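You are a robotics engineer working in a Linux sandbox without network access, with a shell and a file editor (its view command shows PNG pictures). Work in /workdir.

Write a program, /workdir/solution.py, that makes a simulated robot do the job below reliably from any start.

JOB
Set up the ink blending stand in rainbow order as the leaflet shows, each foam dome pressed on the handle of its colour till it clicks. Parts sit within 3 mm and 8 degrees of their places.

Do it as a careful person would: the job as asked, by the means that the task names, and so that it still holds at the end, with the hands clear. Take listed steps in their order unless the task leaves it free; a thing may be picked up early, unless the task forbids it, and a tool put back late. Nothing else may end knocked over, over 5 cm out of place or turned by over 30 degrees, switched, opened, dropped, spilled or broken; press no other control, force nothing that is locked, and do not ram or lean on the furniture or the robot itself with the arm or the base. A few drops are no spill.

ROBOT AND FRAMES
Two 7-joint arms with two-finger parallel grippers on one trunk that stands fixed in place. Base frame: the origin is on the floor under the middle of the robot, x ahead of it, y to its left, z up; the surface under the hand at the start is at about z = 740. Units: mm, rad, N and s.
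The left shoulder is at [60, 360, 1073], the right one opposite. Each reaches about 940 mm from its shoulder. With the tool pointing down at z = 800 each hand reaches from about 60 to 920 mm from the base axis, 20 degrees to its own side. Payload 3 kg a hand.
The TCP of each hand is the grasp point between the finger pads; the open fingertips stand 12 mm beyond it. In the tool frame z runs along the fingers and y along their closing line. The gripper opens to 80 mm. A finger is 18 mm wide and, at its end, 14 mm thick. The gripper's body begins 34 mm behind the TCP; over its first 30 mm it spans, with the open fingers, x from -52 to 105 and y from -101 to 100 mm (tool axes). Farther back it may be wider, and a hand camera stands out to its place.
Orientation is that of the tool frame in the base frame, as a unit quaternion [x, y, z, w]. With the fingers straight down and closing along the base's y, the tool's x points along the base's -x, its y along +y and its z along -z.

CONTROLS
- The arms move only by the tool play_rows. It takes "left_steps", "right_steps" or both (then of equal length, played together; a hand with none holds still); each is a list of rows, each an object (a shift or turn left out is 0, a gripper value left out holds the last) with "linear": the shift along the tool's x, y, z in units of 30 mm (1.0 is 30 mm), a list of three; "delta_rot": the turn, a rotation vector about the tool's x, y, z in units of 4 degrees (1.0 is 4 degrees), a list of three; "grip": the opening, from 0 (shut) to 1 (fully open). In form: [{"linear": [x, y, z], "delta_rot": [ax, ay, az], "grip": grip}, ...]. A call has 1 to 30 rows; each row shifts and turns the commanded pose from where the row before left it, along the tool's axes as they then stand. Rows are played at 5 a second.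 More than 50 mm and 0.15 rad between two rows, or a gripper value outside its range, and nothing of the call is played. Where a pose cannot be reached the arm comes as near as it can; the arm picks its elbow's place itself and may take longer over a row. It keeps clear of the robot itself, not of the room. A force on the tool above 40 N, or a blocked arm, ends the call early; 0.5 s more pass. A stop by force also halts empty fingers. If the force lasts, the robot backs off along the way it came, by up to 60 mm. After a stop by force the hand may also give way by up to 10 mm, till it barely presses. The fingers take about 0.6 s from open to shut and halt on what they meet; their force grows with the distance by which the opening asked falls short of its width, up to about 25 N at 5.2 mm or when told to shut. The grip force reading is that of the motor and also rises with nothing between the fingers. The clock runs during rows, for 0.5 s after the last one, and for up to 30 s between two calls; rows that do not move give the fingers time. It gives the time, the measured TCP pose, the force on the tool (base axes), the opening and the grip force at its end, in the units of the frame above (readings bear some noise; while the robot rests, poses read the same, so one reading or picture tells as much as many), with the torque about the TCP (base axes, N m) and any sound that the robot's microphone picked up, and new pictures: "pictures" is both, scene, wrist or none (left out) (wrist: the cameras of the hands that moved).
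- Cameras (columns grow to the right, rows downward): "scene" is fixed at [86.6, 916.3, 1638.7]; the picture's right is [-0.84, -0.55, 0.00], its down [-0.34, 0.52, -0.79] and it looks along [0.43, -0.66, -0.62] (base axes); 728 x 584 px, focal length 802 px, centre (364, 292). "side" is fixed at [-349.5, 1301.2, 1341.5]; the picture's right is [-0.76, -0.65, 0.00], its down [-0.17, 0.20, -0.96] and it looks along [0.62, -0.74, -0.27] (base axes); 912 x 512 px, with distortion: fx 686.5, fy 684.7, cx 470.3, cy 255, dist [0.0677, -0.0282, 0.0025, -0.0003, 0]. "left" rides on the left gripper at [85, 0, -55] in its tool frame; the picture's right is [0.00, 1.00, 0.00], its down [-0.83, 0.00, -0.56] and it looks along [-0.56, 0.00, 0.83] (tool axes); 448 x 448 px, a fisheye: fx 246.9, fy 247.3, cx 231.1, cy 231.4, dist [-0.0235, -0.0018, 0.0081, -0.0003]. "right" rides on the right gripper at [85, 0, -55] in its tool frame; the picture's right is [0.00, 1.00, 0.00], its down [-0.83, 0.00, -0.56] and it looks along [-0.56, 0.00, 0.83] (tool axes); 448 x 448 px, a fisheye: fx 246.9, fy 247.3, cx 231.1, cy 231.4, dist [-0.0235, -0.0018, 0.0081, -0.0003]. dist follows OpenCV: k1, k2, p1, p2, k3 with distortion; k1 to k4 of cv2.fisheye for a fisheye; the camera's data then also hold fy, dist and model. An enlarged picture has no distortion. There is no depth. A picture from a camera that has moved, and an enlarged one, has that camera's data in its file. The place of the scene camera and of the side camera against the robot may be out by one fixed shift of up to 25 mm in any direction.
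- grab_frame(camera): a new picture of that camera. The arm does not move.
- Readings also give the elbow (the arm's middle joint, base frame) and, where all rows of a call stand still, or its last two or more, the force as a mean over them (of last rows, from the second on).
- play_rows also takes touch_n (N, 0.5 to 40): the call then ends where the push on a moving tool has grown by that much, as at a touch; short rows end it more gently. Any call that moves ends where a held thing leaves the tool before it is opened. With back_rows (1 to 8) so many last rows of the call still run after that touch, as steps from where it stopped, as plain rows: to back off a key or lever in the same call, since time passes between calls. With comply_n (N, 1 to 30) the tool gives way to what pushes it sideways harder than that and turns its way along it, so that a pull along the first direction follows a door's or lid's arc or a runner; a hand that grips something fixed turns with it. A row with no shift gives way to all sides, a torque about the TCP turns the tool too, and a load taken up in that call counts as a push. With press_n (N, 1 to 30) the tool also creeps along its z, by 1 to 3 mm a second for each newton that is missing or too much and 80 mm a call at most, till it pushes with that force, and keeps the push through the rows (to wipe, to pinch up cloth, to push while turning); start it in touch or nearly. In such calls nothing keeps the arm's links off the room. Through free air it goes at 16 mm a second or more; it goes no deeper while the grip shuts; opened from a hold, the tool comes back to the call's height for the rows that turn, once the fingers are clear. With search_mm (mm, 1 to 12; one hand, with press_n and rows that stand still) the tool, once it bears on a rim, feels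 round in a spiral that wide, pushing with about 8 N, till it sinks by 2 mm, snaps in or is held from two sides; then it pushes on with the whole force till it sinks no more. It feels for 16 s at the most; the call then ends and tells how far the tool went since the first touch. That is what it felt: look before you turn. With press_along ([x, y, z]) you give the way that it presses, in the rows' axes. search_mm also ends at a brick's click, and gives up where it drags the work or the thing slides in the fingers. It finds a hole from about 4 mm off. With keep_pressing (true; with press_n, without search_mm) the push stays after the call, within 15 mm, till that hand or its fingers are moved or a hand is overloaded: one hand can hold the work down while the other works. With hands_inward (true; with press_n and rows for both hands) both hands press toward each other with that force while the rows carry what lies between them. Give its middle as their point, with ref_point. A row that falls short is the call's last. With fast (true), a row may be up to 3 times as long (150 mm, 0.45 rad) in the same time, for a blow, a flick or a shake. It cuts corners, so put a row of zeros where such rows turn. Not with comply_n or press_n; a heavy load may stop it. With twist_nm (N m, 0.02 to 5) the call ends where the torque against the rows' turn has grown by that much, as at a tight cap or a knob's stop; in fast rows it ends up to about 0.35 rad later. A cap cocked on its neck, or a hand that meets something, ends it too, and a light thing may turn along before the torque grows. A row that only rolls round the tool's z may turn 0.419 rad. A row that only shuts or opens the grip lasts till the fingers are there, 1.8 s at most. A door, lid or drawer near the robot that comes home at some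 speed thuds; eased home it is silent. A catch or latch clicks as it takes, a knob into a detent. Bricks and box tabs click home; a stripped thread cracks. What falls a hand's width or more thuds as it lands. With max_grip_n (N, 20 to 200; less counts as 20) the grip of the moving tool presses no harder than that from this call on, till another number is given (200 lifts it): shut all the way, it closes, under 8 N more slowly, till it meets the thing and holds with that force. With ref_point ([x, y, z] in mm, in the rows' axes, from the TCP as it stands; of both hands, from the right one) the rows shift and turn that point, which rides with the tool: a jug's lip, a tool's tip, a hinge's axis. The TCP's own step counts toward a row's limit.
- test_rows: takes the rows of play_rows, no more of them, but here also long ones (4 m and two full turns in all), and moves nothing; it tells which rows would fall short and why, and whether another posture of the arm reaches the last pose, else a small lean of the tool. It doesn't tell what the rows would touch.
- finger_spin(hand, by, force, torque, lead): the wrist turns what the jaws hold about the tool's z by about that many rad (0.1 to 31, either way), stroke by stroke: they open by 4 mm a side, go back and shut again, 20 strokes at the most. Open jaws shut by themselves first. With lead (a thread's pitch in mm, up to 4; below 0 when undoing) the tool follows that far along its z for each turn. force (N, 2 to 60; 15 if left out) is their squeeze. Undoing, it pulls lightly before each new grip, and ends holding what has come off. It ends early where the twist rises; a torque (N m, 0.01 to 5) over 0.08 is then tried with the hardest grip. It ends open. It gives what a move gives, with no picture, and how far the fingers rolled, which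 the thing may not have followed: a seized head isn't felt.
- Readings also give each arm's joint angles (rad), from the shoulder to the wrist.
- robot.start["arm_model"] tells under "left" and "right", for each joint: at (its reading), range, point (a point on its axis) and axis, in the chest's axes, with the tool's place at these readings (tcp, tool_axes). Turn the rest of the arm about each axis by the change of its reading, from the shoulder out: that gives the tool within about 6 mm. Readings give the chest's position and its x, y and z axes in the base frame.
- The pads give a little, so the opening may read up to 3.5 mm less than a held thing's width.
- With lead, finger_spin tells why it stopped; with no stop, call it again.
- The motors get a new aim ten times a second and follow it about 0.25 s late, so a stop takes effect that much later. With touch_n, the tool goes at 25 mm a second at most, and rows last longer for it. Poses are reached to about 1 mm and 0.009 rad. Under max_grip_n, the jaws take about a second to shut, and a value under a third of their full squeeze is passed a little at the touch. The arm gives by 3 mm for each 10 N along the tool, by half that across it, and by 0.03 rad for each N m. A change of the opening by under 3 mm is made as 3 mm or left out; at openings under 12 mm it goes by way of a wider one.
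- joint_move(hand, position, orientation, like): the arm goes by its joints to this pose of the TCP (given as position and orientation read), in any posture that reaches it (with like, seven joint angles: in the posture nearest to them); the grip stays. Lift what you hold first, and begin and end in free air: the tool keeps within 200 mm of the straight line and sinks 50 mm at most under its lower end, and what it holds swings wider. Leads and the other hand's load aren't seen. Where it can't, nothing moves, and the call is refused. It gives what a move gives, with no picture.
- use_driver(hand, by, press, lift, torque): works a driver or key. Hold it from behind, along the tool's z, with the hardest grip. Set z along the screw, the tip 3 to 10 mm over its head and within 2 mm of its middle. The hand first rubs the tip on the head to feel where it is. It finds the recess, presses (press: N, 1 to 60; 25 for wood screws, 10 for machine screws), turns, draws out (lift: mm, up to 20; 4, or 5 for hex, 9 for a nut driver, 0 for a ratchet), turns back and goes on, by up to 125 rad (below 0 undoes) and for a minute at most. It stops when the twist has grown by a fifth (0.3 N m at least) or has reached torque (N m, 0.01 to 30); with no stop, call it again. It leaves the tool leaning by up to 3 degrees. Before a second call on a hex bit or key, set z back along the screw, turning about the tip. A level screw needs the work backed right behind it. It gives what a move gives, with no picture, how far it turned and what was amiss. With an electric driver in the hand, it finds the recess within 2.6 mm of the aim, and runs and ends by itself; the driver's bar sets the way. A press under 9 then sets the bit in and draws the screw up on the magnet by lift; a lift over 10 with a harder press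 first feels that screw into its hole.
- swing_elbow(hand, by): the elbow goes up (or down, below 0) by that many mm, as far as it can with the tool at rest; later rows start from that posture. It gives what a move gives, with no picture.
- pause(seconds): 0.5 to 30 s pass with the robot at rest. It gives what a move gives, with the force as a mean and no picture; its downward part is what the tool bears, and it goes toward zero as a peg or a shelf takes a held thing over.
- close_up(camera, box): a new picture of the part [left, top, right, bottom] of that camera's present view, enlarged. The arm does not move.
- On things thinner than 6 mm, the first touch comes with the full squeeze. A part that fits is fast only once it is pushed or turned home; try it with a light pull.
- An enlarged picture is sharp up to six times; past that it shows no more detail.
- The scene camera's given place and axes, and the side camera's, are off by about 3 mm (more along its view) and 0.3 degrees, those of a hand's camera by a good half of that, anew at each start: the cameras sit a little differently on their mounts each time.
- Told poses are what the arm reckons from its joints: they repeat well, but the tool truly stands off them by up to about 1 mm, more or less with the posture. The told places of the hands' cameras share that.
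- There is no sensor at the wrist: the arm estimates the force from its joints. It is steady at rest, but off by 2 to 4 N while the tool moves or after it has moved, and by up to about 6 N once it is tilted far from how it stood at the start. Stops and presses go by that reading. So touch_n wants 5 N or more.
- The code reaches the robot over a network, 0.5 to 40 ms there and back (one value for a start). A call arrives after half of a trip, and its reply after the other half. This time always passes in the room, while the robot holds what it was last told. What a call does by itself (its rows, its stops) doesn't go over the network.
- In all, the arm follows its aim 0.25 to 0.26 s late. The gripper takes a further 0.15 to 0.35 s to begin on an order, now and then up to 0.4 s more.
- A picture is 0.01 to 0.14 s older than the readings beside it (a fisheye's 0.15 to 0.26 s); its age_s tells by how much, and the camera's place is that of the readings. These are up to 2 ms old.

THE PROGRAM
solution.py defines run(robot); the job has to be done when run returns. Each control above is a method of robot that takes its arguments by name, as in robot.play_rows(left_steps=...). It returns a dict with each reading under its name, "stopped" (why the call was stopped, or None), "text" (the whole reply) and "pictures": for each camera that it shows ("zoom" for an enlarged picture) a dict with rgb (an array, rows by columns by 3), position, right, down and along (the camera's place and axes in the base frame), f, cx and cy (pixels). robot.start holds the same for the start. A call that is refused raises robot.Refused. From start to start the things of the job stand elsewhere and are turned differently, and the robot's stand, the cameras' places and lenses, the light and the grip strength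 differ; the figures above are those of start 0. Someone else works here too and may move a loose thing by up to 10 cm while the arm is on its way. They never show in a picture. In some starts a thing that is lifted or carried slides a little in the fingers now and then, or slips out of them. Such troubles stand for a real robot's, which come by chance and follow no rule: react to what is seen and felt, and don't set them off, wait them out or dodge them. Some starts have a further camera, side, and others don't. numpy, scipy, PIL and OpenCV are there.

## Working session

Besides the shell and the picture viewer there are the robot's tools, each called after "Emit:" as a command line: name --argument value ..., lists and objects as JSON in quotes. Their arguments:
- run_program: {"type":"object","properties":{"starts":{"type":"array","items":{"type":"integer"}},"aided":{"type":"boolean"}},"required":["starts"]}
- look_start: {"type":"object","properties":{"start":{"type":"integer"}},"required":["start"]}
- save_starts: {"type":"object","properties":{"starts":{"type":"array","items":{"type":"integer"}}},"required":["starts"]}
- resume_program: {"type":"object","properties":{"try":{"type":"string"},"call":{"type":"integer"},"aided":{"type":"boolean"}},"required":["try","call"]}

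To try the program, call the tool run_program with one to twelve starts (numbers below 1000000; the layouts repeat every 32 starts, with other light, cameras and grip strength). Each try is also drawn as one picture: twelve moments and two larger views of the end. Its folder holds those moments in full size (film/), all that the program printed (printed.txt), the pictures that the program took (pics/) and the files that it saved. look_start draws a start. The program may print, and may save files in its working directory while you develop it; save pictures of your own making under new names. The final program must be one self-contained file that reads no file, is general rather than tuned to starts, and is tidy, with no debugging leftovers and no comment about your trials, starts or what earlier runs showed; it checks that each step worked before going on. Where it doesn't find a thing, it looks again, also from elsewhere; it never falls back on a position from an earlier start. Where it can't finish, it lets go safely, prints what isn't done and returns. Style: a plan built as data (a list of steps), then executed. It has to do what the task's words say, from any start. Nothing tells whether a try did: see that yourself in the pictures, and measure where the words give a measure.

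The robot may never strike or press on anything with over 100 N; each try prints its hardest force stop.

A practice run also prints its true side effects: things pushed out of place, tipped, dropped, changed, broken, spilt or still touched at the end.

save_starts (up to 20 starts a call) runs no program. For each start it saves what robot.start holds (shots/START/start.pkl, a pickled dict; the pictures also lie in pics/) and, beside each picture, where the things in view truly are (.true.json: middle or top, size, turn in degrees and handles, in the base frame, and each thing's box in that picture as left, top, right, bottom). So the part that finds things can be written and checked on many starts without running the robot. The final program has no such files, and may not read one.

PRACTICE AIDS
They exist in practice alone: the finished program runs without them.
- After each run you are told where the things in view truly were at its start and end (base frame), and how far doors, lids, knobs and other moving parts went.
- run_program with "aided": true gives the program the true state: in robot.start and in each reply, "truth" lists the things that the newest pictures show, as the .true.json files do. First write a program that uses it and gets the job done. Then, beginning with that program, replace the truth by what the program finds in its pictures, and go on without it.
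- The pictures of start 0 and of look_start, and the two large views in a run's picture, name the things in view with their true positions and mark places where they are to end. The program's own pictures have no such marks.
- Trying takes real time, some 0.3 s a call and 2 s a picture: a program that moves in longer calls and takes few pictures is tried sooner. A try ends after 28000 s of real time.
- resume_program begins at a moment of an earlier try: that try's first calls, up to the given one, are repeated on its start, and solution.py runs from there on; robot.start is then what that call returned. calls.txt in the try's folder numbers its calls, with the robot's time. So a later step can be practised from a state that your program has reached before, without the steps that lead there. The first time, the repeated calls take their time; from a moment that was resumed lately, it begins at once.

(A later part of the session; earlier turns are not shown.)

View /workdir/dev/m031z.png

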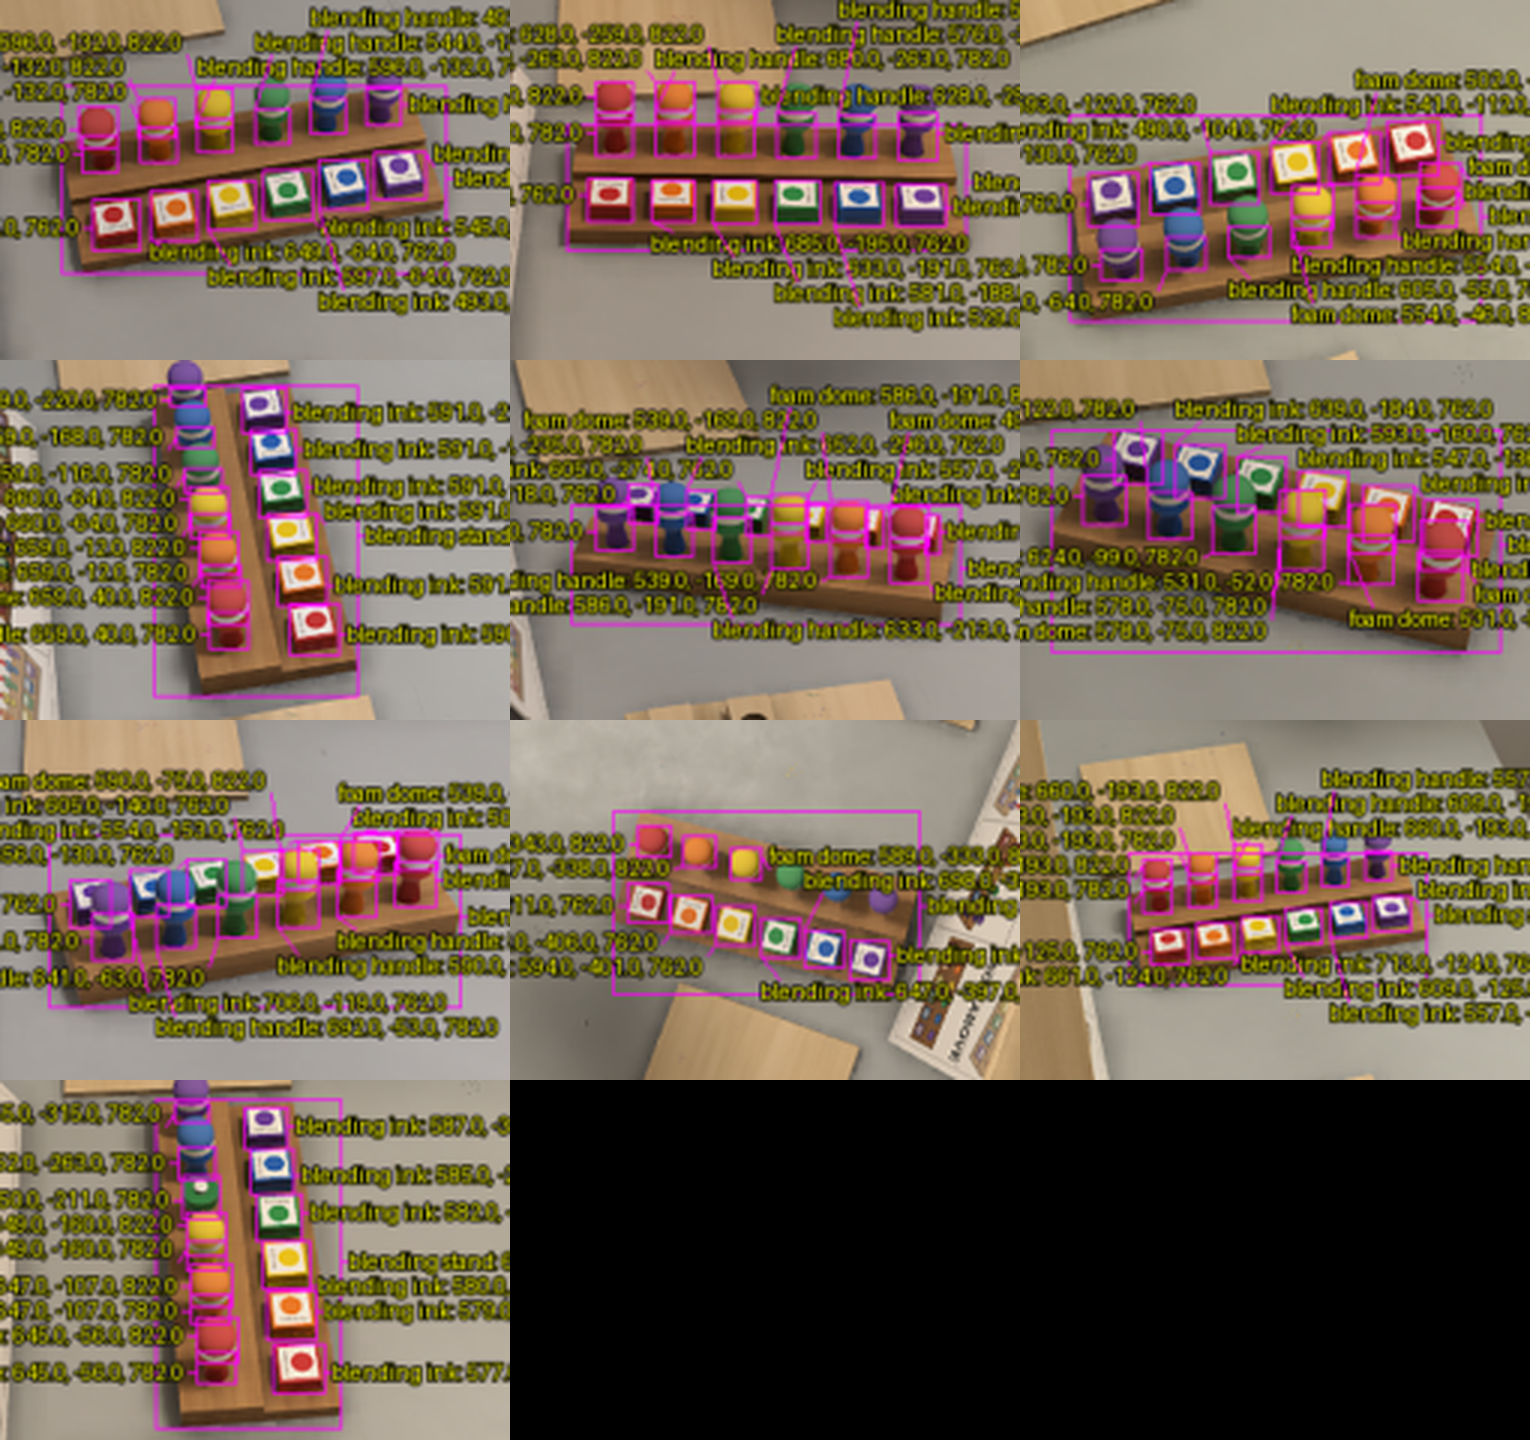

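```bash
cd /workdir && cat src/00_head.py && ls . dev start0 start0/pics | head -150
```

```text
"""Set up the ink blending stand: inks into the pockets, handles into the holes, domes onto the handles.

Lengths are in mm, angles in rad, and a pose is a 4 x 4 matrix in the base frame.
"""
from copy import copy
from dataclasses import dataclass, field, replace
from functools import cached_property
from itertools import product

import cv2
import numpy as np
from scipy.spatial.transform import Rotation

TABLE = 740.0
RAINBOW = ("red", "orange", "yellow", "green", "blue", "purple")
X, Y, Z = np.eye(3)
DOWN = np.diag([-1.0, 1.0, -1.0])
DEG = np.pi / 180


class Setback(Exception):
    """An attempt did not work out; the step is to be tried again from what is seen then."""


class Stuck(Setback):
    """An arm did not get to where it was sent."""


class NoWay(Setback):
    """The hand cannot get at a part."""


class GiveUp(Exception):
    """The job cannot be carried on."""


# ---------------------------------------------------------------- geometry

def unit(v):
    return v / (np.linalg.norm(v, axis=-1, keepdims=True) + 1e-12)


def turn(vector):
    return Rotation.from_rotvec(vector).as_matrix()


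def turn_between(first, second):
    """Rotation vector, in base axes, that takes one orientation to another."""
    return Rotation.from_matrix(second[:3, :3] @ first[:3, :3].T).as_rotvec()


def swing(a, b):
    """Rotation vector of the least turn that takes direction a to direction b."""
    axis = np.cross(a, b)
    size = np.linalg.norm(axis)
    return (axis / size if size > 1e-9 else X) * np.arctan2(size, np.dot(a, b))


def wrap(angle):
    return (angle + np.pi) % (2 * np.pi) - np.pi


def frame(place=(0, 0, 0), axes=np.eye(3)):
    pose = np.eye(4)
    pose[:3, :3], pose[:3, 3] = axes, place
    return pose


def shifted(pose, by):
    return frame(pose[:3, 3] + by, pose[:3, :3])


def at_height(pose, z):
    return shifted(pose, Z * (z - pose[2, 3]))


def carry(pose, points):
    return np.asarray(points, float) @ pose[:3, :3].T + pose[:3, 3]


def tilt_of(pose):
    return np.arccos(np.clip(pose[2, 2], -1, 1))


def apart(first, second):
    return np.linalg.norm(first[:3, 3] - second[:3, 3])


def alike(first, second, distance, degrees):
    return apart(first, second) < distance and np.linalg.norm(turn_between(first, second)) < degrees * DEG


def pointed(pose, axis):
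    """The pose swung about its origin till its z points along an axis."""
    return frame(pose[:3, 3], turn(swing(pose[:3, 2], axis)) @ pose[:3, :3])


def leant(pose, pivot, lean):
    """The pose turned about a point of its own by a rotation vector in its own axes."""
    return pose @ frame(pivot, turn(lean)) @ frame(-pivot)


def around(count, offset=0.0):
    """Level directions, evenly spread."""
    return turn(np.outer((np.arange(count) + offset) * 2 * np.pi / count, Z)) @ X


def grid(*axes):
    return np.stack(np.meshgrid(*axes, indexing="ij"), -1).astype(float)


def box_skin(low, high, spacing):
    """Points on the surface of a box."""
    points = grid(*[np.linspace(a, b, int(np.ceil((b - a) / spacing)) + 1) for a, b in zip(low, high)])
    points = points.reshape(-1, 3)
    return points[(np.isclose(points, low) | np.isclose(points, high)).any(1)]


def box_depth(points, low, high):
    """How deep points lie in a box; below 0 outside."""
    return np.minimum(points - low, high - points).min(-1)

.:
build.py
dev
old
pics
runs
shots
solution.py
src
start0

dev:
W_025_start77.pkl
W_025_start80.pkl
W_025_start85.pkl
W_026_start106.pkl
W_026_start107.pkl
W_026_start77.pkl
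W_028_start31.pkl
brief.sh
cam.py
data.py
devnotes.py
e1.py
edit.py
ends.py
lib.py
log.txt
m031a.png
m031b.png
m031z.png
mont.py
odd.sh
probe_base.py
s1.py
s2.py
s3.py
shapefit.py
sol.py
sol_old.py
t1.py
t10.py
t11.py
t12.py
t13.py
t14.py
t15.py
t2.py
t3.py
t4.py
t5.py
t6.py
t7.py
t8.py
t9.py
u1.py
u2.py
u3.py
u4.py
u5.py
u6.py
u7.py
u8.py
v1.py
v2.py
w1.py
w2.py
w3.py
w4.py
w5.py
w6.py
w7.py
world0.pkl
world1.pkl
world10.pkl
world11.pkl
world12.pkl
world13.pkl
world14.pkl
world15.pkl
world2.pkl
world3.pkl
world38.pkl
world39.pkl
world4.pkl
world5.pkl
world6.pkl
world7.pkl
world8.pkl
world9.pkl
x1.py
x2.py
x3.py
x_drop.py
x_flip.py
x_stand.py
x_stuck.py
y1.py
y10.py
y11.py
y12.py
y13.py
y2.py
y3.py
y4.py
y5.py
y5a.txt
y5b.txt
y6.py
y7.py
y8.py
y9.py

start0:
pics

start0/pics:
000_left.json
000_left.png
000_right.json
000_right.png
000_scene.json
000_scene.png
000_side.json
000_side.png
```

```bash
cd /workdir && cat src/60_job.py
```

```text
# ---------------------------------------------------------------- the job

# Where the hands stop to look over the table: x, y of the left, y of the right, z, outward lean in degrees.
SWEEP = ((470, 350, -250, 1030, 0), (600, 350, -250, 1030, 0), (720, 350, -250, 1000, 18),
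         (720, 50, -540, 1000, 18), (600, 50, -540, 1030, 0), (470, 50, -540, 1030, 0))
HIGH, LOW = 90.0, 30.0                              # heights over a grasp from which the part is looked at
MEETING = np.array([520.0, 0, 980])                 # where a part is passed from hand to hand
NUDGES = (0, 1.1, -1.1, 2, -2, 3, -3)               # aims, in turn, along the tool's x, which sight tells least well


@dataclass
class Load:
    """A part in an arm's fingers, with the tool's pose in its frame and its own pose when it was taken."""
    arm: Arm
    part: Part
    hold: np.ndarray
    source: np.ndarray

    @property
    def pose(self):
        return self.arm.pose @ np.linalg.inv(self.hold)

    def lumps(self):
        return replace(self.part, pose=self.pose).lumps(1.06)


class Job:
    def __init__(self, robot):
        self.robot, self.readings = robot, dict(robot.start)
        self.arms = [Arm(robot, side, self.readings) for side in ("left", "right")]
        self.world = World()
        self.load = None
        self.last_arm = self.arms[0]
        self.troubles = (Setback, robot.Refused)

    # ------------------------------------------------------------ getting about

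    def route(self, arm, target):
        """Waypoints to a pose: up, in from the leaflet and the wall, across, out again and down."""
        here = arm.pose
        if alike(at_height(here, 0), at_height(target, 0), 30, 20):
            level = max(here[2, 3], target[2, 3])
            return [at_height(here, level), at_height(target, level), target]
        corners = [here, self.inside(arm, here), self.inside(arm, target), target]
        level = self.carrying_height(corners) if self.holds(arm) else CRUISE
        return [at_height(corner, max(corner[2, 3], level)) for corner in corners] + [target]

    def carrying_height(self, corners):
        """How high the hand has to pass these poses with its load, which is not to fall far if it slips."""
        arm, corners = self.load.arm, [at_height(corner, CRUISE) for corner in corners]
        poses = np.array([pose for pair in zip(corners, corners[1:]) for pose in arm.line(*pair, 20)])
        held = carry(np.linalg.inv(self.load.hold), self.load.part.shape.skin[::3])
        points = carry_all(poses, np.vstack([HAND, finger_points(arm.width), held]))
        things = np.concatenate(self.world.things())
        near = (np.linalg.norm(things[:, None, :2] - poses[::2, :2, 3], axis=-1) < 120).any(1)
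        over_things = things[near, 2].max(initial=TABLE) - points[..., 2].min()
        return CRUISE + min(max(over_things, Relief(self.world.solids()).overlap(points, 9).max()) + 18, 0)

    def inside(self, arm, pose):
        """The nearest pose in which the hand hangs straight down and is free to turn."""
        x, y, z = pose[:3, 3]
        foot = arm.shoulder * [1, 1, 0]
        span = np.array([min(x, self.world.leaflet[0, 3] - 110), max(y, self.world.right_wall + 150), 0]) - foot
        span = unit(span) * np.clip(np.linalg.norm(span), 290, 760)
        return frame(foot + span + Z * z, attitude(np.zeros(3), arm.yaw(pose)))

    def travel(self, arm, target, opening=None):
        self.make_way_for(arm)
        self.last_arm = arm
        arm.go(*self.route(arm, target), opening=opening)
        arm.keep_elbow_up()

    def other(self, arm):
        return self.arms[arm is self.arms[0]]

    def holds(self, arm):
        return self.load is not None and self.load.arm is arm

    def retire(self, arm):
        """Bring an arm to its rest, by its joints if need be."""
        if not alike(arm.pose, arm.rest, 10, 10):
            try:
                arm.go(*self.route(arm, arm.rest), opening=None if self.holds(arm) else 80)
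            except Stuck:
                if arm.lowest < TABLE + TALLEST:
                    raise
                arm.swing_to(arm.rest)

    def unwind(self, arm):
        if arm.wound_up:
            self.retire(arm)
            arm.swing_to(arm.rest)

    def make_way_for(self, arm):
        self.retire(self.other(arm))
        if not self.holds(arm):
            self.unwind(arm)

    def first_in_reach(self, options):
        """The best option that the arm can really get to and away from, or None."""
        failed = []
        for option in options:
            if len(failed) < 14 and not any(f.arm is option.arm and alike(f.pose, option.pose, 4, 9) for f in failed):
                self.make_way_for(option.arm)
                if option.arm.can_follow(self.route(option.arm, option.pose) + [at_height(option.pose, CRUISE)]):
                    return option
                note("    out of reach:", describe(option))  # dev
                failed.append(option)
        return None

    # ------------------------------------------------------------ looking

    def sweep(self, shift=0.0):
        """Pictures of the whole table, each with the arm that took it."""
        views = []
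        for x, left, right, z, lean in SWEEP:
            goals = [frame((x - shift, y + shift, z), attitude(-Y * lean * DEG, 0)) for y in (left, right)]
            count = max(len(arm.line(arm.pose, goal)) for arm, goal in zip(self.arms, goals))
            steps = {arm.side + "_steps": rows_between([arm.pose] + arm.line(arm.pose, goal, count=count)) + STILL
                     for arm, goal in zip(self.arms, goals)}
            reply = self.robot.play_rows(pictures="wrist", **steps)
            self.readings.update(reply)
            for arm in self.arms:
                arm.last_view = arm.view(reply["pictures"][arm.side])
                views.append((arm, arm.last_view))
        return views

    def nearest_arm(self, place):
        return min(self.arms, key=lambda arm: np.linalg.norm(place - arm.shoulder))

    def face(self, arm, place, roll):
        """Bring the hand's camera to look at a place, from the side that this roll of the hand gives if it can."""
        ahead = arm.bearing(place) - arm.sign * 45 * DEG
        spot = self.inside(arm, at_height(frame(place - turn(Z * (ahead + roll)) @ X * 70, DOWN), CRUISE))[:3, 3]
        roll = np.clip(wrap(np.arctan2(*(place - spot)[1::-1]) - ahead), -135 * DEG, 135 * DEG)
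        pose = frame(spot, attitude(np.zeros(3), ahead + roll))
        if self.first_in_reach([Option(0, arm, pose)]):
            self.travel(arm, pose, 80)
        return alike(arm.pose, pose, 10, 10)

    def find_stand(self, failure=Setback):
        """Look all over the table for the stand."""
        for shift in (40, -25):
            self.park()
            if self.world.find_stand([view for _, view in self.sweep(shift)]):
                return
        raise failure("the stand is not to be seen")

    def locate(self, part, views):
        """Find a part by studying, from three sides, the places where the views show something like it."""
        places = self.world.find_parts([part], views)
        if part.pose is not None:
            places.insert(0, part.middle)
        elif part.kind == "dome":
            places = self.world.find_rings(views)[:2] + places
        tried = []
        for place in places:
            if len(tried) < 4 and not part.studied and all(np.linalg.norm(place - other) > 45 for other in tried):
                tried.append(place)
                arm = self.nearest_arm(place)
                views = [arm.look_closely(place, 75) for roll in (-100, 0, 100) if self.face(arm, place, roll * DEG)]
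                self.world.find_upset(part, views, place)
                note("    studied", part, r1(place, 0), len(views), "sup", [r1(f[1], 2) for f in self.world.dbg[1:]], part.pose is not None and (r1(part.middle), r1(part.pose[:3, 2], 2)))  # dev

    def hunt(self, part):
        """Look for a lost part: around where it last was, and then all over the table."""
        if part.last_place is not None:
            arm = self.nearest_arm(part.last_place)
            self.travel(arm, self.inside(arm, frame((*part.last_place[:2], 1010), DOWN)), 80)
            self.locate(part, [arm.look()])
        for shift in (0, 40):
            if part.pose is None:
                self.park()
                self.locate(part, [view for _, view in self.sweep(shift)])
        if part.pose is None:
            part.hunts += 1
            raise Setback(f"the {part} is not to be seen")

    def refit(self, part, view, pose, lumps=()):
        """Fit a part near a pose in one view; returns the pose and its support."""
        view = self.world.clear_view(view, carry(pose, part.shape.middle), part, lumps)
        looks, likely = part.looks(pose), Z if tilt_of(pose) < 45 * DEG else pose[:3, 2]
        found, support = best_fit(*looks, part.leanings(pose), view, FINE, likely)
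        if support < 0.85:
            start = search(*looks, [pose], (14, 14, 0), [view])[0]
            found, support = best_fit(*looks, [found, *part.leanings(start)], view, (5, 4) + FINE, likely)
        return part.respun(found, pose), support

    def observe(self, arm, part):
        """Take the part's pose from an enlarged picture and tell so; if it is not there, search for it."""
        view = arm.look_closely(part.middle, 55)
        pose, support = self.refit(part, view, part.pose)
        note("    seen", part, r1(pose[:3, 3]), "tilt", r1(tilt_of(pose) / DEG), "sup", r1(support, 2), "moved", r1(apart(pose, part.pose)))  # dev
        if support < (0.55 if part.studied and alike(pose, part.pose, 6, 10) else 0.75):
            if part.studied and support > 0.35:
                return True     # a poor view does not overrule the pictures from several sides
            part.last_place = part.middle
            self.locate(part, [view, arm.look()])
            if part.pose is None:
                self.hunt(part)
            return False
        part.pose = pointed(pose, Z) if tilt_of(pose) < (7 if part.kind == "dome" else 3) * DEG else pose
        if np.linalg.norm(part.middle - self.world.seat(part)[:3, 3]) < 45 and self.check_stand(arm.look()):
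            part.done = self.world.is_seated(part)
        return True

    def check_around(self, view, place, but):
        """Find the loose things near a place again if the view does not show them where they were."""
        for other in self.world.loose_near(place, 240, but):
            clear = self.world.clear_view(view, other.middle, other, self.load.lumps() if self.load else [])
            if clear.sees(other.middle) and not clear.shows(other.colour, other.middle):
                last = other.pose
                self.world.find_parts([other], [clear])
                note("    neighbour", other, r1(last[:3, 3]), "->", None if other.pose is None else r1(other.pose[:3, 3]))  # dev
                other.pose = last if other.pose is None else other.pose

    def check_stand(self, view):
        """Fit the stand between the parts; tell whether it is about where it was."""
        cover = [lump for part in self.world.others() for lump in part.lumps(1.1)
                 if np.linalg.norm(part.middle - self.world.stand[:3, 3]) < 330]
        before = self.world.stand  # dev
        found = self.world.fit_stand([view.hiding(cover + (self.load.lumps() if self.load else []))], self.world.stand)
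        if not found or apart(before, self.world.stand) > 2.5 or self.world.dbg[1] < 0.64: note("    stand", r1(self.world.dbg[0][:3, 3] - before[:3, 3]), "sup", r1(self.world.dbg[1], 2), "x", r1(self.world.dbg[2]), found)  # dev
        return found

    def check_hold(self, view=None):
        """See how the held part sits in the fingers, and tell whether that could be made out."""
        arm, part = self.load.arm, self.load.part
        grip, before = GRIPS[part.kind], np.linalg.inv(self.load.hold)
        if arm.width < grip.empty:
            part.last_place, self.load = arm.pose[:3, 3], None
            raise Setback(f"the {part} has left the fingers")
        view = (view or arm.look_closely(carry(self.load.pose, part.shape.middle), 50)).of_held()
        narrowed = min((arm.width + 0.7) / grip.width, 1) if grip.squeeze else 1
        tool = view.tool @ np.diag([1, narrowed, 1, 1])
        looks, likely = part.looks(frame(axes=DOWN) @ before), self.load.pose[:3, 2]
        pose, support = best_fit(*looks, part.leanings(tool @ before), view, FINE, likely)
        if support < 0.85:
            starts = [tool @ frame(shift, turn(Y * pitch * DEG)) @ before for shift, pitch in
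                      product((Z * 0, Z * 7, X * 7, X * -7), (0, -15, 15, -35, 35))]
            pose, support = best_fit(*looks, [pose] + starts, view, (8, 6, 4) + FINE, likely)
        inside, level = np.linalg.inv(tool) @ pose, unit(np.cross(Y, view.tool[2, :3]))
        raw = inside  # dev
        inside = along_sight(inside, carry(np.linalg.inv(tool), view.eye), self.load.hold[:3, 3], level, 0)
        note("    hold", r1(raw[:3, 3]), r1(inside[:3, 3]), "axis", r1(inside[:2, 2] / DEG), "was", r1(before[:3, 3]), "sup", r1(support, 2), "w", arm.width)  # dev
        clear = support > (0.75 if is_upset(self.load.hold) else 0.5)
        if clear:
            self.load.hold = np.linalg.inv(part.respun(inside, before))
        return clear

    def check_seat(self, view):
        """Fit what the held part goes into or onto."""
        part = self.load.part
        if part.kind == "dome":
            handle = self.world.part("handle", part.colour)
            pose, support = self.refit(handle, view, handle.pose, self.load.lumps())
            note("    handle", r1(carry(np.linalg.inv(self.world.seat(handle)) @ pose, [[0, 0, 0], [0, 0, 62]])), "sup", r1(support, 2))  # dev
            if support < 0.6 or not alike(pose, handle.pose, 12, 10):
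                handle.done = False
                raise Setback(f"the {handle} is not as it was left")
            handle.pose = along_sight(pose, view.eye, Z * 62, Z, self.world.seat(handle)[2, 3] + 62)
        elif not self.check_stand(view):
            raise Setback("the stand cannot be made out")

    def check_part(self, part, view, slack=1.0):
        """Tell from an enlarged picture whether a part sits in its seat."""
        part.pose, support = self.refit(part, view, self.world.seat(part))
        part.done = support > 0.65 and self.world.is_seated(part, slack)
        note("    result", part, part.done, r1((np.linalg.inv(self.world.seat(part)) @ part.pose)[:3, 3]), "tilt", r1(tilt_of(part.pose) / DEG), "sup", r1(support, 2))  # dev

    # ------------------------------------------------------------ handling

    def planner(self, part, lumps=()):
        return Planner(self.world, self.arms, part, lumps)

    def choose_grasp(self, part, direct):
        option = self.first_in_reach(self.planner(part).grasps(direct))
        if option is None:
< truncated lines 280-335 >
...ne."""
        costs, poses = ways(self.planner(part), arm, hold)
        costs = costs + effort(arm, poses)
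        option = self.first_in_reach([Option(costs[k], arm, poses[k]) for k in np.argsort(costs)])
        note("    place", ways.__name__, option and describe(option))  # dev
        return option and option.pose

    def let_go(self):
        arm, part = self.load.arm, self.load.part
        part.pose, self.load = self.load.pose, None
        arm.grip(min(max(arm.width, GRIPS[part.kind].width) + 8, 80))
        arm.go(*[shifted(arm.pose, Z * up) for up in (5, 12, 24, 44)])

    def put_down(self, pose):
        """Set the held part down on a free spot, starting from a pose of the tool that leads there."""
        load, arm, part = self.load, self.load.arm, self.load.part
        for _ in range(3):
            goal = pose @ np.linalg.inv(load.hold)
            self.travel(arm, shifted(pose, Z * 30))
            self.check_hold()
            if alike(goal @ load.hold, pose, 6, 8):
                arm.go(shifted(goal @ load.hold, Z * 12), stride=10)
                arm.feel(shifted(goal @ load.hold, -Z * 0.5), stride=2.5)
                self.let_go()
                part.pose = shifted(part.pose, Z * (TABLE - np.concatenate(part.lumps())[:, 2].min()))
                return
            pose = self.choose_place(Planner.standings, arm, part, load.hold)
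            if pose is None:
                break
        raise Setback(f"the {part} has slid in the fingers")

    def lower_and_let_go(self):
        """Go down till the held part touches, and leave it there to be looked for again."""
        arm, part = self.load.arm, self.load.part
        arm.feel(at_height(arm.pose, TABLE + 14), stride=5)
        part.last_place = arm.pose[:3, 3]
        try:
            self.let_go()
        finally:
            part.pose = None

    def lay_down(self):
        """Lay the held part down on a free spot or where it came from, whichever way up it is."""
        load, arm = self.load, self.load.arm
        pose = self.choose_place(Planner.layings, arm, load.part, load.hold)
        if pose is None:
            pose = self.inside(arm, frame((*load.source[:2, 3], TABLE + 60), arm.pose[:3, :3]))
        self.travel(arm, shifted(pose, Z * 30))
        self.lower_and_let_go()

    def offer(self):
        """Hold the part out to the other hand; returns the pose in which that can take it."""
        load, giver, planner = self.load, self.load.arm, self.planner(self.load.part)
        arms, planned = (giver, self.other(giver)), load.hold
        pairs = [(cost + extra, pair) for extra, hold in zip(*planner.takeovers(planned))
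                 for cost, pair in meetings(arms, np.array([planned, hold]), MEETING)]
        if pairs:
            give, take = min(pairs, key=lambda rated: rated[0])[1]
            self.travel(giver, self.inside(giver, shifted(give, Y * giver.sign * 60)))
            giver.swing_to(give, INWARD_JOINTS)
            self.check_hold()
            if alike(planned, load.hold, 4, 12):
                load.hold = planned
            for hold in planner.takeovers(load.hold)[1]:
                if alike(load.pose @ hold, take, 40, 45):
                    return load.pose @ hold
        raise Setback(f"the other hand cannot get at the {load.part}")

    def hand_over(self):
        """Pass the held part to the other hand, which takes it the right way up."""
        load, giver, taker, grip = self.load, self.load.arm, self.other(self.load.arm), GRIPS[self.load.part.kind]
        take, opening = self.offer(), grip.width + 2 * GAP
        taker.swing_to(take @ frame(-Z * 130), INWARD_JOINTS)
        taker.go(take @ frame(-Z * 60), opening=opening)
        taker.feel(take @ frame(-Z * 30), stride=5)
        taker.feel(take)
        taken = apart(taker.pose, take) < 4
        if taken:
            taker.grip(grip.squeeze)
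            taken = taker.width > grip.empty
        note("    taken", taken, r1(taker.pose[:3, 3] - take[:3, 3]), taker.width, giver.width, self.readings["left_wrist_force"], self.readings["right_wrist_force"], "sight", r1(giver.pose[:3, 2], 2), r1(take[:3, 2], 2))  # dev
        if taken:
            self.load = Load(taker, load.part, np.linalg.inv(load.pose) @ taker.pose, load.source)
        free = giver if taken else taker
        free.grip(opening)
        free.go(*[free.pose @ frame(-Z * back) for back in (12, 35, 130)])
        self.rise()
        self.check_hold()
        if not taken:
            raise Setback(f"the other hand has missed the {load.part}")

    def line_up(self):
        """Hover over the seat till one picture shows the held part and its seat lined up.

        Returns the tool's goal, and how far above that the fingers have room to open.
        """
        load, arm, part = self.load, self.load.arm, self.load.part
        hover = GRIPS[part.kind].rim + 24
        for attempt in range(5):
            pose = self.choose_place(Planner.seatings, arm, part, load.hold)
            if pose is None:
                break
            seat = self.world.seat(part)
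            lift = (pose @ np.linalg.inv(load.hold) - seat)[2, 3]
            pose = shifted(pose, -Z * lift)
            if attempt and alike(shifted(pose, Z * hover), arm.pose, 2 + attempt, 2.5 * attempt):
                return pose, lift
            self.travel(arm, shifted(pose, Z * hover))
            view = arm.look_closely(seat[:3, 3] + Z * hover / 2, 62)
            if not self.check_hold(view):
                raise Setback(f"the {part} is not in the fingers as it should be")
            self.check_seat(view)
        raise Setback(f"the {part} cannot be lined up with its seat")

    def insert(self, pose):
        """Bring the held part into its seat, let go once it is caught there, and see how it sits."""
        arm, part, grip = self.load.arm, self.load.part, GRIPS[self.load.part.kind]
        self.travel(arm, shifted(pose, Z * (grip.rim + 55)))
        view = arm.look()
        if not self.check_stand(view):
            self.find_stand()
        self.check_around(view, pose[:3, 3], part)
        arm.clicked = False
        for nudge in NUDGES:
            pose, lift = self.line_up()
            pose = shifted(pose, unit(pose[:3, 0] * [1, 1, 0]) * nudge)
            arm.settle(shifted(pose, Z * (grip.rim + 3)))
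            short = arm.feel(shifted(pose, -Z * 0.5), stride=grip.rim / 6) - 0.5
            note("    down nudge", nudge, r1(arm.pose[:3, 3] - pose[:3, 3]), "F", self.readings[arm.side + "_wrist_force"], "click", arm.clicked, "w", arm.width, "lift", r1(lift))  # dev
            if short < grip.caught or arm.clicked:
                break
            arm.go(shifted(arm.pose, Z * 24), stride=8)
        else:
            raise Setback(f"the {part} does not go into its seat")
        if lift > max(short, 1):
            arm.go(shifted(arm.pose, Z * (min(lift, grip.caught) + 1 - short)))
        self.let_go()
        part.clicked = arm.clicked
        self.check_part(part, arm.look_closely(part.middle, 62))

    def deliver(self, direct):
        """Bring the held part to its seat or, if that cannot be, to a better place."""
        if is_upset(self.load.hold) and len(self.planner(self.load.part).takeovers(self.load.hold)[0]):
            self.hand_over()
        load = self.load
        for rated, act in [(Planner.seatings, self.insert)] * direct + [(Planner.standings, self.put_down)]:
            pose = self.choose_place(rated, load.arm, load.part, load.hold)
            if pose is not None:
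                return act(pose)
        return self.lay_down()

    def move(self, part, direct):
        """Take a part one move on: to its seat if `direct` and that can be done, else to a free spot."""
        note(part, "" if direct else "ASIDE", "t", self.readings["time"], "q3", [r1(a.joints[2]) for a in self.arms], "real", round(_time.time() - T0))  # dev
        if part.pose is None:
            self.hunt(part)
        grasp = self.approach(part, direct)
        if grasp:
            self.pick(part, grasp)
            self.deliver(grasp.direct)

    def clear_around(self, point, part):
        """Move aside the nearest loose part that can be taken; tell whether there was one."""
        for other in self.world.loose_near(point, 150, part):
            if self.planner(other).grasps(False):
                self.move(other, False)
                return True
        return False

    def rise(self):
        """Bring the hands clear of the things, and upright if they have met, the empty one first."""
        for arm in sorted(self.arms, key=self.holds):
            if arm.pose[2, 3] < CRUISE - 5:
                try:
                    arm.go(shifted(arm.pose, Z * 12), at_height(arm.pose, CRUISE))
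                except Stuck:
                    self.retire(arm)
            elif arm.pose[1, 2] * arm.sign < -0.3 and arm.pose[2, 3] > CRUISE + 30:
                if self.holds(arm):
                    arm.go(self.inside(arm, arm.pose))
                else:
                    arm.swing_to(arm.rest)

    def recover(self, setback):
        """After a setback: raise the hands, and set down what is still held, in ever plainer ways."""
        for attempt in range(7):
            print(f"Setback: {setback}")
            try:
                if self.load and attempt > 3:
                    self.lower_and_let_go()
                self.rise()
                if self.load:
                    self.unwind(self.load.arm)
                    self.check_hold()
                    self.deliver(False) if attempt < 2 else self.lay_down()
                elif isinstance(setback, Stuck):
                    self.park()
                return
            except self.troubles as further:
                setback = further
        raise GiveUp(setback)

    # ------------------------------------------------------------ steps

    def survey(self):
        """Calibrate the hands' cameras and find the room, the stand and the parts."""
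        shots = self.sweep()
        for arm in self.arms:
            own = [view for taker, view in shots if taker is arm]
            arm.white = table_white([view.picture for view in own])
            arm.offset = camera_offset([View(v.picture, v.tool, v.opening, np.zeros(3), arm.white) for v in own])
        views = [View(view.picture, view.tool, view.opening, arm.offset, arm.white) for arm, view in shots]
        self.world.find_room(views)
        if not self.world.find_stand(views):
            self.find_stand(GiveUp)
        self.world.find_parts(self.world.parts, views)

    def seat(self, kind, colour):
        """Bring a part into its seat, moving aside what is in the way."""
        part = self.world.part(kind, colour)
        for _ in range(6):
            if part.done or part.hunts > 1 or kind == "dome" and not self.world.part("handle", colour).done:
                return
            try:
                if not self.planner(part).seat_is_free():
                    self.clear_around(self.world.seat(part)[:3, 3], part)
                try:
                    self.move(part, True)
                except NoWay:
                    if not self.clear_around(part.middle, part):
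                        return
            except self.troubles as setback:
                self.recover(setback)

    def keep_in_reach(self, kind, colour):
        """Move a part aside if it could hardly be taken once the handles stand in the stand."""
        part = self.world.part(kind, colour)
        if part.pose is not None and not part.done and apart(part.pose, self.world.stand) < 330:
            handles = [replace(handle, pose=self.world.seat(handle)) for handle in self.world.parts
                       if handle.kind == "handle" and (kind == "dome" or handle is not part)]
            later = self.planner(part, [lump for handle in handles for lump in handle.lumps()]).grasps(False)
            now = self.planner(part).grasps(False)
            if now and (not later or later[0].cost > now[0].cost + 5):
                self.move(part, False)

    def press(self, colour):
        """Press a dome that sits on its stud with the shut fingers, harder each time, till it clicks."""
        dome = self.world.part("dome", colour)
        if not dome.done or dome.clicked:
            return
        hold = frame(Z * (23 + 12), DOWN)
        for arm in sorted(self.arms, key=lambda arm: arm is not self.last_arm):
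            pose = self.choose_place(Planner.seatings, arm, dome, hold)
            if pose is not None:
                break
        else:
            raise Setback(f"there is no way to press the {dome}")
        self.travel(arm, shifted(pose, Z * 24))
        arm.grip(0)
        arm.go(shifted(pose, Z * 7))
        dome.clicked = arm.press((15, 23, 30, 30))
        if not dome.clicked:
            raise Setback(f"the {dome} has not clicked")

    def inspect(self):
        """Look at all that should be in the stand by now."""
        for pair in np.split(np.arange(6), 3):
            place = carry(self.world.stand, [COLUMNS[pair].mean(), 0, 40])
            if not self.face(self.last_arm, place, 0):
                continue
            if not self.check_stand(self.last_arm.look()):
                self.find_stand()
                continue
            for k in pair:
                view = self.last_arm.look_closely(carry(self.world.stand, [COLUMNS[k], 10, 50]), 75)
                ink, handle, dome = (self.world.part(kind, RAINBOW[k]) for kind in SEATS)
                for part in (ink, dome if dome.done else handle):
                    if part.done and self.world.clear_view(view, part.middle, part).sees(part.middle):
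                        self.check_part(part, view, 2.0)

    def park(self):
        for arm in sorted(self.arms, key=lambda arm: arm is not self.last_arm):
            self.retire(arm)
            self.unwind(arm)


def build_plan():
    """The leaflet's steps in their order; a step that finds its work done passes, so repeats only mend."""
    inks = [("seat", "ink", colour) for colour in RAINBOW]
    handles = [("seat", "handle", colour) for colour in RAINBOW]
    domes = [step for colour in RAINBOW for step in (("seat", "dome", colour), ("press", colour))]
    room = [("keep_in_reach", kind, colour) for kind in ("dome", "handle") for colour in RAINBOW]
    return ([("survey",)] + inks * 2 + room + handles * 2 + domes * 2
            + [("inspect",)] + (inks + handles + domes) * 2 + [("park",)])


def run(robot):
    job = Job(robot)
    try:
        for step, *arguments in build_plan():
            try:
                getattr(job, step)(*arguments)
            except job.troubles as setback:
                job.recover(setback)
    except GiveUp as reason:
        print(f"Stopped: {reason}")
    left = [str(part) for part in job.world.parts if not part.done or part.kind == "dome" and not part.clicked]
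    print("Not done: " + ", ".join(left) if left else "All parts are in their places.")
```

```bash
cd /workdir && cat src/10_shapes.py && sed -n 1,80p src/30_world.py && ls shots | head -50 && ls shots/0 shots/0/pics; ls pics | head
```

```text
# ---------------------------------------------------------------- shapes

class Shape:
    """A body, described by the edges that a camera can see of it.

    An edge sample lies between two faces. It is seen where the body's outline runs through it or,
    if it is `lasting`, whenever one of its faces is well turned to the camera. At a `coloured` edge the
    body's colour ends in the direction `outward`; the other edges show by contrast alone.
    """
    RAY_STEPS = np.geomspace(0.8, 70, 18)[:, None]

    def __init__(self, depth, lumps):
        self.depth = depth
        self.lumps = lumps
        self.skin = np.concatenate(lumps)
        self.middle = (self.skin.min(0) + self.skin.max(0)) / 2
        self.samples = np.zeros((0, 17))
        self.steadiness = 0.0   # how much better a fit has to be if it is to turn the body

    def add(self, points, along, faces, outward=None, coloured=True):
        lasting = outward is not None
        columns = [points, along, *faces, outward if lasting else np.add(*faces), [lasting, coloured]]
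        block = np.hstack([np.broadcast_to(c, (len(points), np.shape(c)[-1])) for c in columns])
        self.samples = np.vstack([self.samples, block])

    def add_line(self, start, end, faces, spacing=3.0, **kind):
        count = max(1, round(np.linalg.norm(np.subtract(end, start)) / spacing))
        share = (np.arange(count)[:, None] + 0.5) / count
        self.add(start + share * np.subtract(end, start), np.subtract(end, start), faces, **kind)

    def add_circle(self, centre, radius, faces, outward=None, coloured=True):
        """Faces and outward direction are given as (radial, axial) pairs."""
        radial = around(max(20, round(2.6 * radius)))
        faces = [radial * r + Z * z for r, z in faces]
        outward = None if outward is None else radial * outward[0] + Z * outward[1]
        self.add(centre + radial * radius, np.cross(Z, radial), faces, outward, coloured)

    def edges(self, pose, eye):
        """Points of the edges seen from `eye`, their normals across the line of sight, and their kind."""
        local_eye = carry(np.linalg.inv(pose), eye)
        sight = unit(local_eye - self.samples[:, :3])
        first, second = ((self.samples[:, k:k + 3] * sight).sum(1) for k in (6, 9))
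        rows = self.samples[np.where(self.samples[:, 15] > 0, np.maximum(first, second) > 0.3, first * second < 0)]
        points, along, lasting, coloured = rows[:, :3], rows[:, 3:6], rows[:, 15] > 0, rows[:, 16] > 0
        ray = unit(points - local_eye)
        across = unit(np.cross(along, ray))
        side = np.sign((across * rows[:, 12:15]).sum(1))[:, None]
        march = ray[:, None] * self.RAY_STEPS
        hidden = (self.depth(points[:, None] - march) > 0.3).any(1)
        backed = (self.depth((points + across * side)[:, None] + march) > 0).any(1)
        seen = ~hidden & ~(backed & coloured & ~lasting)
        points = carry(pose, points[seen])
        normals = unit(np.cross(along[seen] @ pose[:3, :3].T, points - eye)) * side[seen]
        return points, normals, coloured[seen]


def lathe(profile, white):
    """A turned body from its (radius, height) profile; `white` lists the stretches without colour."""
    profile = np.array(profile, float)
    runs = unit(np.diff(profile, axis=0))
    normals = runs[:, ::-1] * [1, -1]
    heights = profile[1:-1, 1] + 1e-4 * np.arange(len(profile) - 2)

    def depth(points):
        z = points[..., 2]
        wall = np.interp(z, heights, profile[1:-1, 0]) - np.hypot(points[..., 0], points[..., 1])
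        return np.minimum(wall, np.minimum(z, profile[-1, 1] - z))

    lumps = [np.concatenate([around(32) * r + Z * z for r, z in np.linspace(a, b, 4)])
             for a, b in zip(profile, profile[1:])]
    shape = Shape(depth, lumps)
    for k, (start, end) in enumerate(zip(profile, profile[1:])):
        coloured = k not in white
        count = round(np.linalg.norm(end - start) / 2.5) if abs(normals[k, 1]) < 0.99 else 0
        faces = [around(48, half) * normals[k, 0] + Z * normals[k, 1] for half in (-0.5, 0.5)]
        for share in (np.arange(count) + 0.5) / max(count, 1):
            r, z = start + share * (end - start)
            shape.add(around(48) * r + Z * z, around(48) * runs[k, 0] + Z * runs[k, 1], faces, coloured=coloured)
        if k and coloured == (k - 1 not in white):
            shape.add_circle(Z * start[1], start[0], normals[k - 1:k + 1], coloured=coloured)
        elif k:
            outward = (runs[k - 1] + runs[k]) * (-1 if coloured else 1)
            shape.add_circle(Z * start[1], start[0], normals[k - 1:k + 1], outward)
    return shape


def quarter_turns():
    return [turn(Z * k * np.pi / 2) for k in range(4)]


def ink_shape():
    half, height, bevel, label = 18.0, 24.15, 2.0, 15.0
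    low, high = np.array([-half, -half, 0]), np.array([half, half, height])
    shape = Shape(lambda points: box_depth(points, low, high) - 0.3, [box_skin(low, high, 4)])
    inner = half - bevel
    for quarter in quarter_turns():
        out, side = quarter[:, 0], quarter[:, 1]
        bottom, top = out * inner + Z * bevel, out * inner + Z * (height - bevel)
        for start, end, a, b in ((bottom - side * inner, bottom + side * inner, out, -Z),
                                 (top - side * inner, top + side * inner, out, Z),
                                 (bottom + side * inner, top + side * inner, out, side)):
            fan = [a * np.cos(t) + b * np.sin(t) for t in np.linspace(0, np.pi / 2, 4)]
            for faces in zip(fan, fan[1:]):
                bulge = unit(np.add(*faces)) * bevel
                shape.add_line(start + bulge, end + bulge, faces)
        corner = out * label + Z * height
        shape.add_line(corner - side * label, corner + side * label, (Z, Z), outward=-out)
        seam = out * half + Z * 12
        shape.add_line(seam - side * inner, seam + side * inner, (out, out), outward=Z, coloured=False)
    return shape


def underside_shape(dome):
    """A dome by its white base, a ring around the socket."""
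    shape = Shape(dome.depth, dome.lumps)
    shape.add_circle(Z * 0, 15.83, [(0, -1), (0, -1)], (1, 0))
    shape.add_circle(Z * 0, 6.3, [(0, -1), (0, -1)], (-1, 0))
    return shape


def stand_shapes():
    """The stand by its outline, and by the marks on its top: edges, holes and pockets."""
    length, width, step, low, high = 164.75, 64.85, -1.85, 17.9, 28.0
    blocks = [np.array([[-length, -width, 0], [length, width, low]]),
              np.array([[-length, step, 0], [length, width, high]])]
    outline, marks = (Shape(lambda points: np.maximum(*[box_depth(points, *block) for block in blocks]),
                            [box_skin(*block, 8) for block in blocks]) for _ in range(2))
    section = np.array([[0, -width, 0], [0, width, 0], [0, width, high], [0, step, high],
                        [0, step, low], [0, -width, low]])
    for before, corner, after in zip(np.roll(section, 1, 0), section, np.roll(section, -1, 0)):
        face_before, face = unit(np.cross(corner - before, X)), unit(np.cross(after - corner, X))
        lines = [(corner - X * length, corner + X * length, (face_before, face))]
        lines += [(corner + end * length, after + end * length, (face, end)) for end in (X, -X)]
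        for start, end, faces in lines:
            outline.add_line(start, end, faces, 6)
            if min(start[2], end[2]) > 0 and max(f[2] for f in faces) > 0.5:
                marks.add_line(start, end, faces, 6, outward=np.add(*faces), coloured=False)
    for x in COLUMNS:
        marks.add_circle(np.array([x, ROW, high]), 10.52, [(0, 1), (0, 1)], (1, 0), coloured=False)
        for quarter in quarter_turns():
            middle, side = quarter[:, 0] * 18.8 + [x, -ROW, low], quarter[:, 1] * 16.8
            marks.add_line(middle - side, middle + side, (Z, Z), 4, outward=quarter[:, 0], coloured=False)
    return {"stand": outline, "marks": marks}


def board_shape(rails=()):
    half, rail = np.array([109.5, 112, 0]), np.array([17, 100, 0])
    blocks = [np.array([-half, half + Z * 9])] + [X * x + np.array([-rail, rail + Z * 24.5]) for x in rails]
    shape = Shape(lambda points: np.max([box_depth(points, *block) for block in blocks], 0),
                  [box_skin(*block, 8) for block in blocks])
    for quarter, (z, face) in product(quarter_turns(), ((0, -Z), (9, Z))):
        out, side = quarter[:, 0], quarter[:, 1]
        shape.add_line((out - side) * half + Z * z, (out + side) * half + Z * z, (out, face), 6)
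    for x, y in product(rails, (-68, 0, 68)):
        shape.add_circle(np.array([x, y, 24.5]), 10.5, [(0, 1), (0, 1)], (1, 0), coloured=False)
    return shape


RAILS = (10.5, 73.5)
COLUMNS, ROW = np.arange(-130, 131, 52), 34     # x of the stand's six places; y of its holes, and -y of its pockets
SHAPES = {
    **stand_shapes(), "board": board_shape(), "rack": board_shape(RAILS), "ink": ink_shape(),
    "handle": lathe([(0, 0), (8.35, 0), (9.64, 1.1), (9.91, 24), (7.41, 35.3), (7.97, 43.3), (15.77, 50.5),
                     (15.77, 61.75), (15.52, 62), (6.06, 62), (6.06, 67.1), (4.7, 68.5), (0, 68.5)], white=(9, 10, 11)),
    "dome": lathe([(0, 0), (15.83, 0), (15.83, 7.18), (15.9, 13.9), (13.4, 18.9), (7.5, 22), (0.5, 23), (0, 23)],
                  white=(0, 1)),
}
SHAPES["underside"] = underside_shape(SHAPES["dome"])
SHAPES["dome"].steadiness = SHAPES["underside"].steadiness = 0.12

# ---------------------------------------------------------------- what is known of the table

BOARD_TOP = TABLE + 9
LEAFLET_WIDTH, LEAFLET_DEPTH, LEAFLET_SLOPE = 420, 150, 1.73
AREA = grid(np.arange(280, 1140, 4), np.arange(-1020, 640, 4), [TABLE])[:, :, 0]
SEATS = {"ink": (-ROW, 10), "handle": (ROW, 8), "dome": (ROW, 70)}   # y and z of a part's base on the stand
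SURE = {"ink": 0.38, "handle": 0.52, "dome": 0.68}                # support that tells a part from others of its colour


@dataclass(eq=False)
class Part:
    kind: str
    colour: str
    pose: np.ndarray = None
    done: bool = False          # it sits in its seat
    clicked: bool = False       # a dome that has been pressed home
    studied: bool = False       # its pose comes from pictures from several sides
    hunts: int = 0              # how often it has been searched for in vain
    last_place: np.ndarray = None
    misses: list = field(default_factory=list)

    @property
    def shape(self):
        return SHAPES[self.kind]

    @property
    def middle(self):
        return carry(self.pose, self.shape.middle)

    def lumps(self, grown=1.0):
        middle = self.shape.middle
        return [carry(self.pose, middle + (lump - middle) * grown) for lump in self.shape.lumps]

    def respun(self, pose, like):
        """A round part's turn about its axis does not show, so it is kept as it is in another pose."""
        return pose if self.kind == "ink" else pointed(frame(pose[:3, 3], like[:3, :3]), unit(pose[:3, 2]))

    def looks(self, pose):
        """The shape and the tint by which the part is made out in a pose; a dome on its head hides its colour."""
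        on_its_head = self.kind == "dome" and tilt_of(pose) > 130 * DEG
        return (SHAPES["underside"], "white") if on_its_head else (self.shape, self.colour)

    def leanings(self, pose):
        """Starts for a fit near a pose; a dome's outline is too round to lead from one tilt to another."""
        leans = around(6) * 22 * DEG if self.kind == "dome" else []
        return [pose] + [leant(pose, self.shape.middle, lean) for lean in leans]

    def __str__(self):
        return f"{self.colour} {self.kind}"


def resting_poses(kind, place, floors):
    """The usual ways in which a part rests at a place, on floors of these heights."""
    shape = SHAPES[kind]
    ways = {"ink": [(0, 15, 90)], "handle": [(0, 360, 360), (83, 20, 360)], "dome": [(0, 360, 360)]}[kind]
    turns = [turn(Z * yaw * DEG) @ turn(Y * tilt * DEG) for tilt, step, last in ways for yaw in range(0, last, step)]
    return [frame((place - axes @ shape.middle) * [1, 1, 0] + Z * (floor - (shape.skin @ axes[2]).min()), axes)
            for axes in turns for floor in floors]


def all_turns(kind):
    """Orientations, evenly spread, in which a part may come to lie after a fall."""
    step = np.pi / 8
    return [turn(Z * yaw) @ turn(Y * tilt) @ turn(Z * spin) for tilt in np.arange(9) * step
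            for yaw in np.linspace(0, 2 * np.pi, max(1, round(16 * np.sin(tilt))), endpoint=False)
            for spin in np.arange(4 if kind == "ink" else 1) * step]


def nearest_views(views, point, count):
    seeing = [view for view in views if view.sees(point)]
    return sorted(seeing, key=lambda view: np.linalg.norm(view.eye - point) / view.focal[0])[:count]


class World:
    def __init__(self):
        self.parts = [Part(kind, colour) for kind in SEATS for colour in RAINBOW]
        self.stand = None
        self.boards = []
        self.leaflet = None
0
1
10
11
12
13
14
15
2
3
4
5
6
7
8
9
shots/0:
pics
start.pkl

shots/0/pics:
000_left.json
000_left.png
000_left.true.json
000_right.json
000_right.png
000_right.true.json
000_scene.json
000_scene.png
000_scene.true.json
000_side.json
000_side.png
000_side.true.json
ends.png
ends_a.png
f57.png
m0.png
m1.png
rel.png
z.png
z2.png
```

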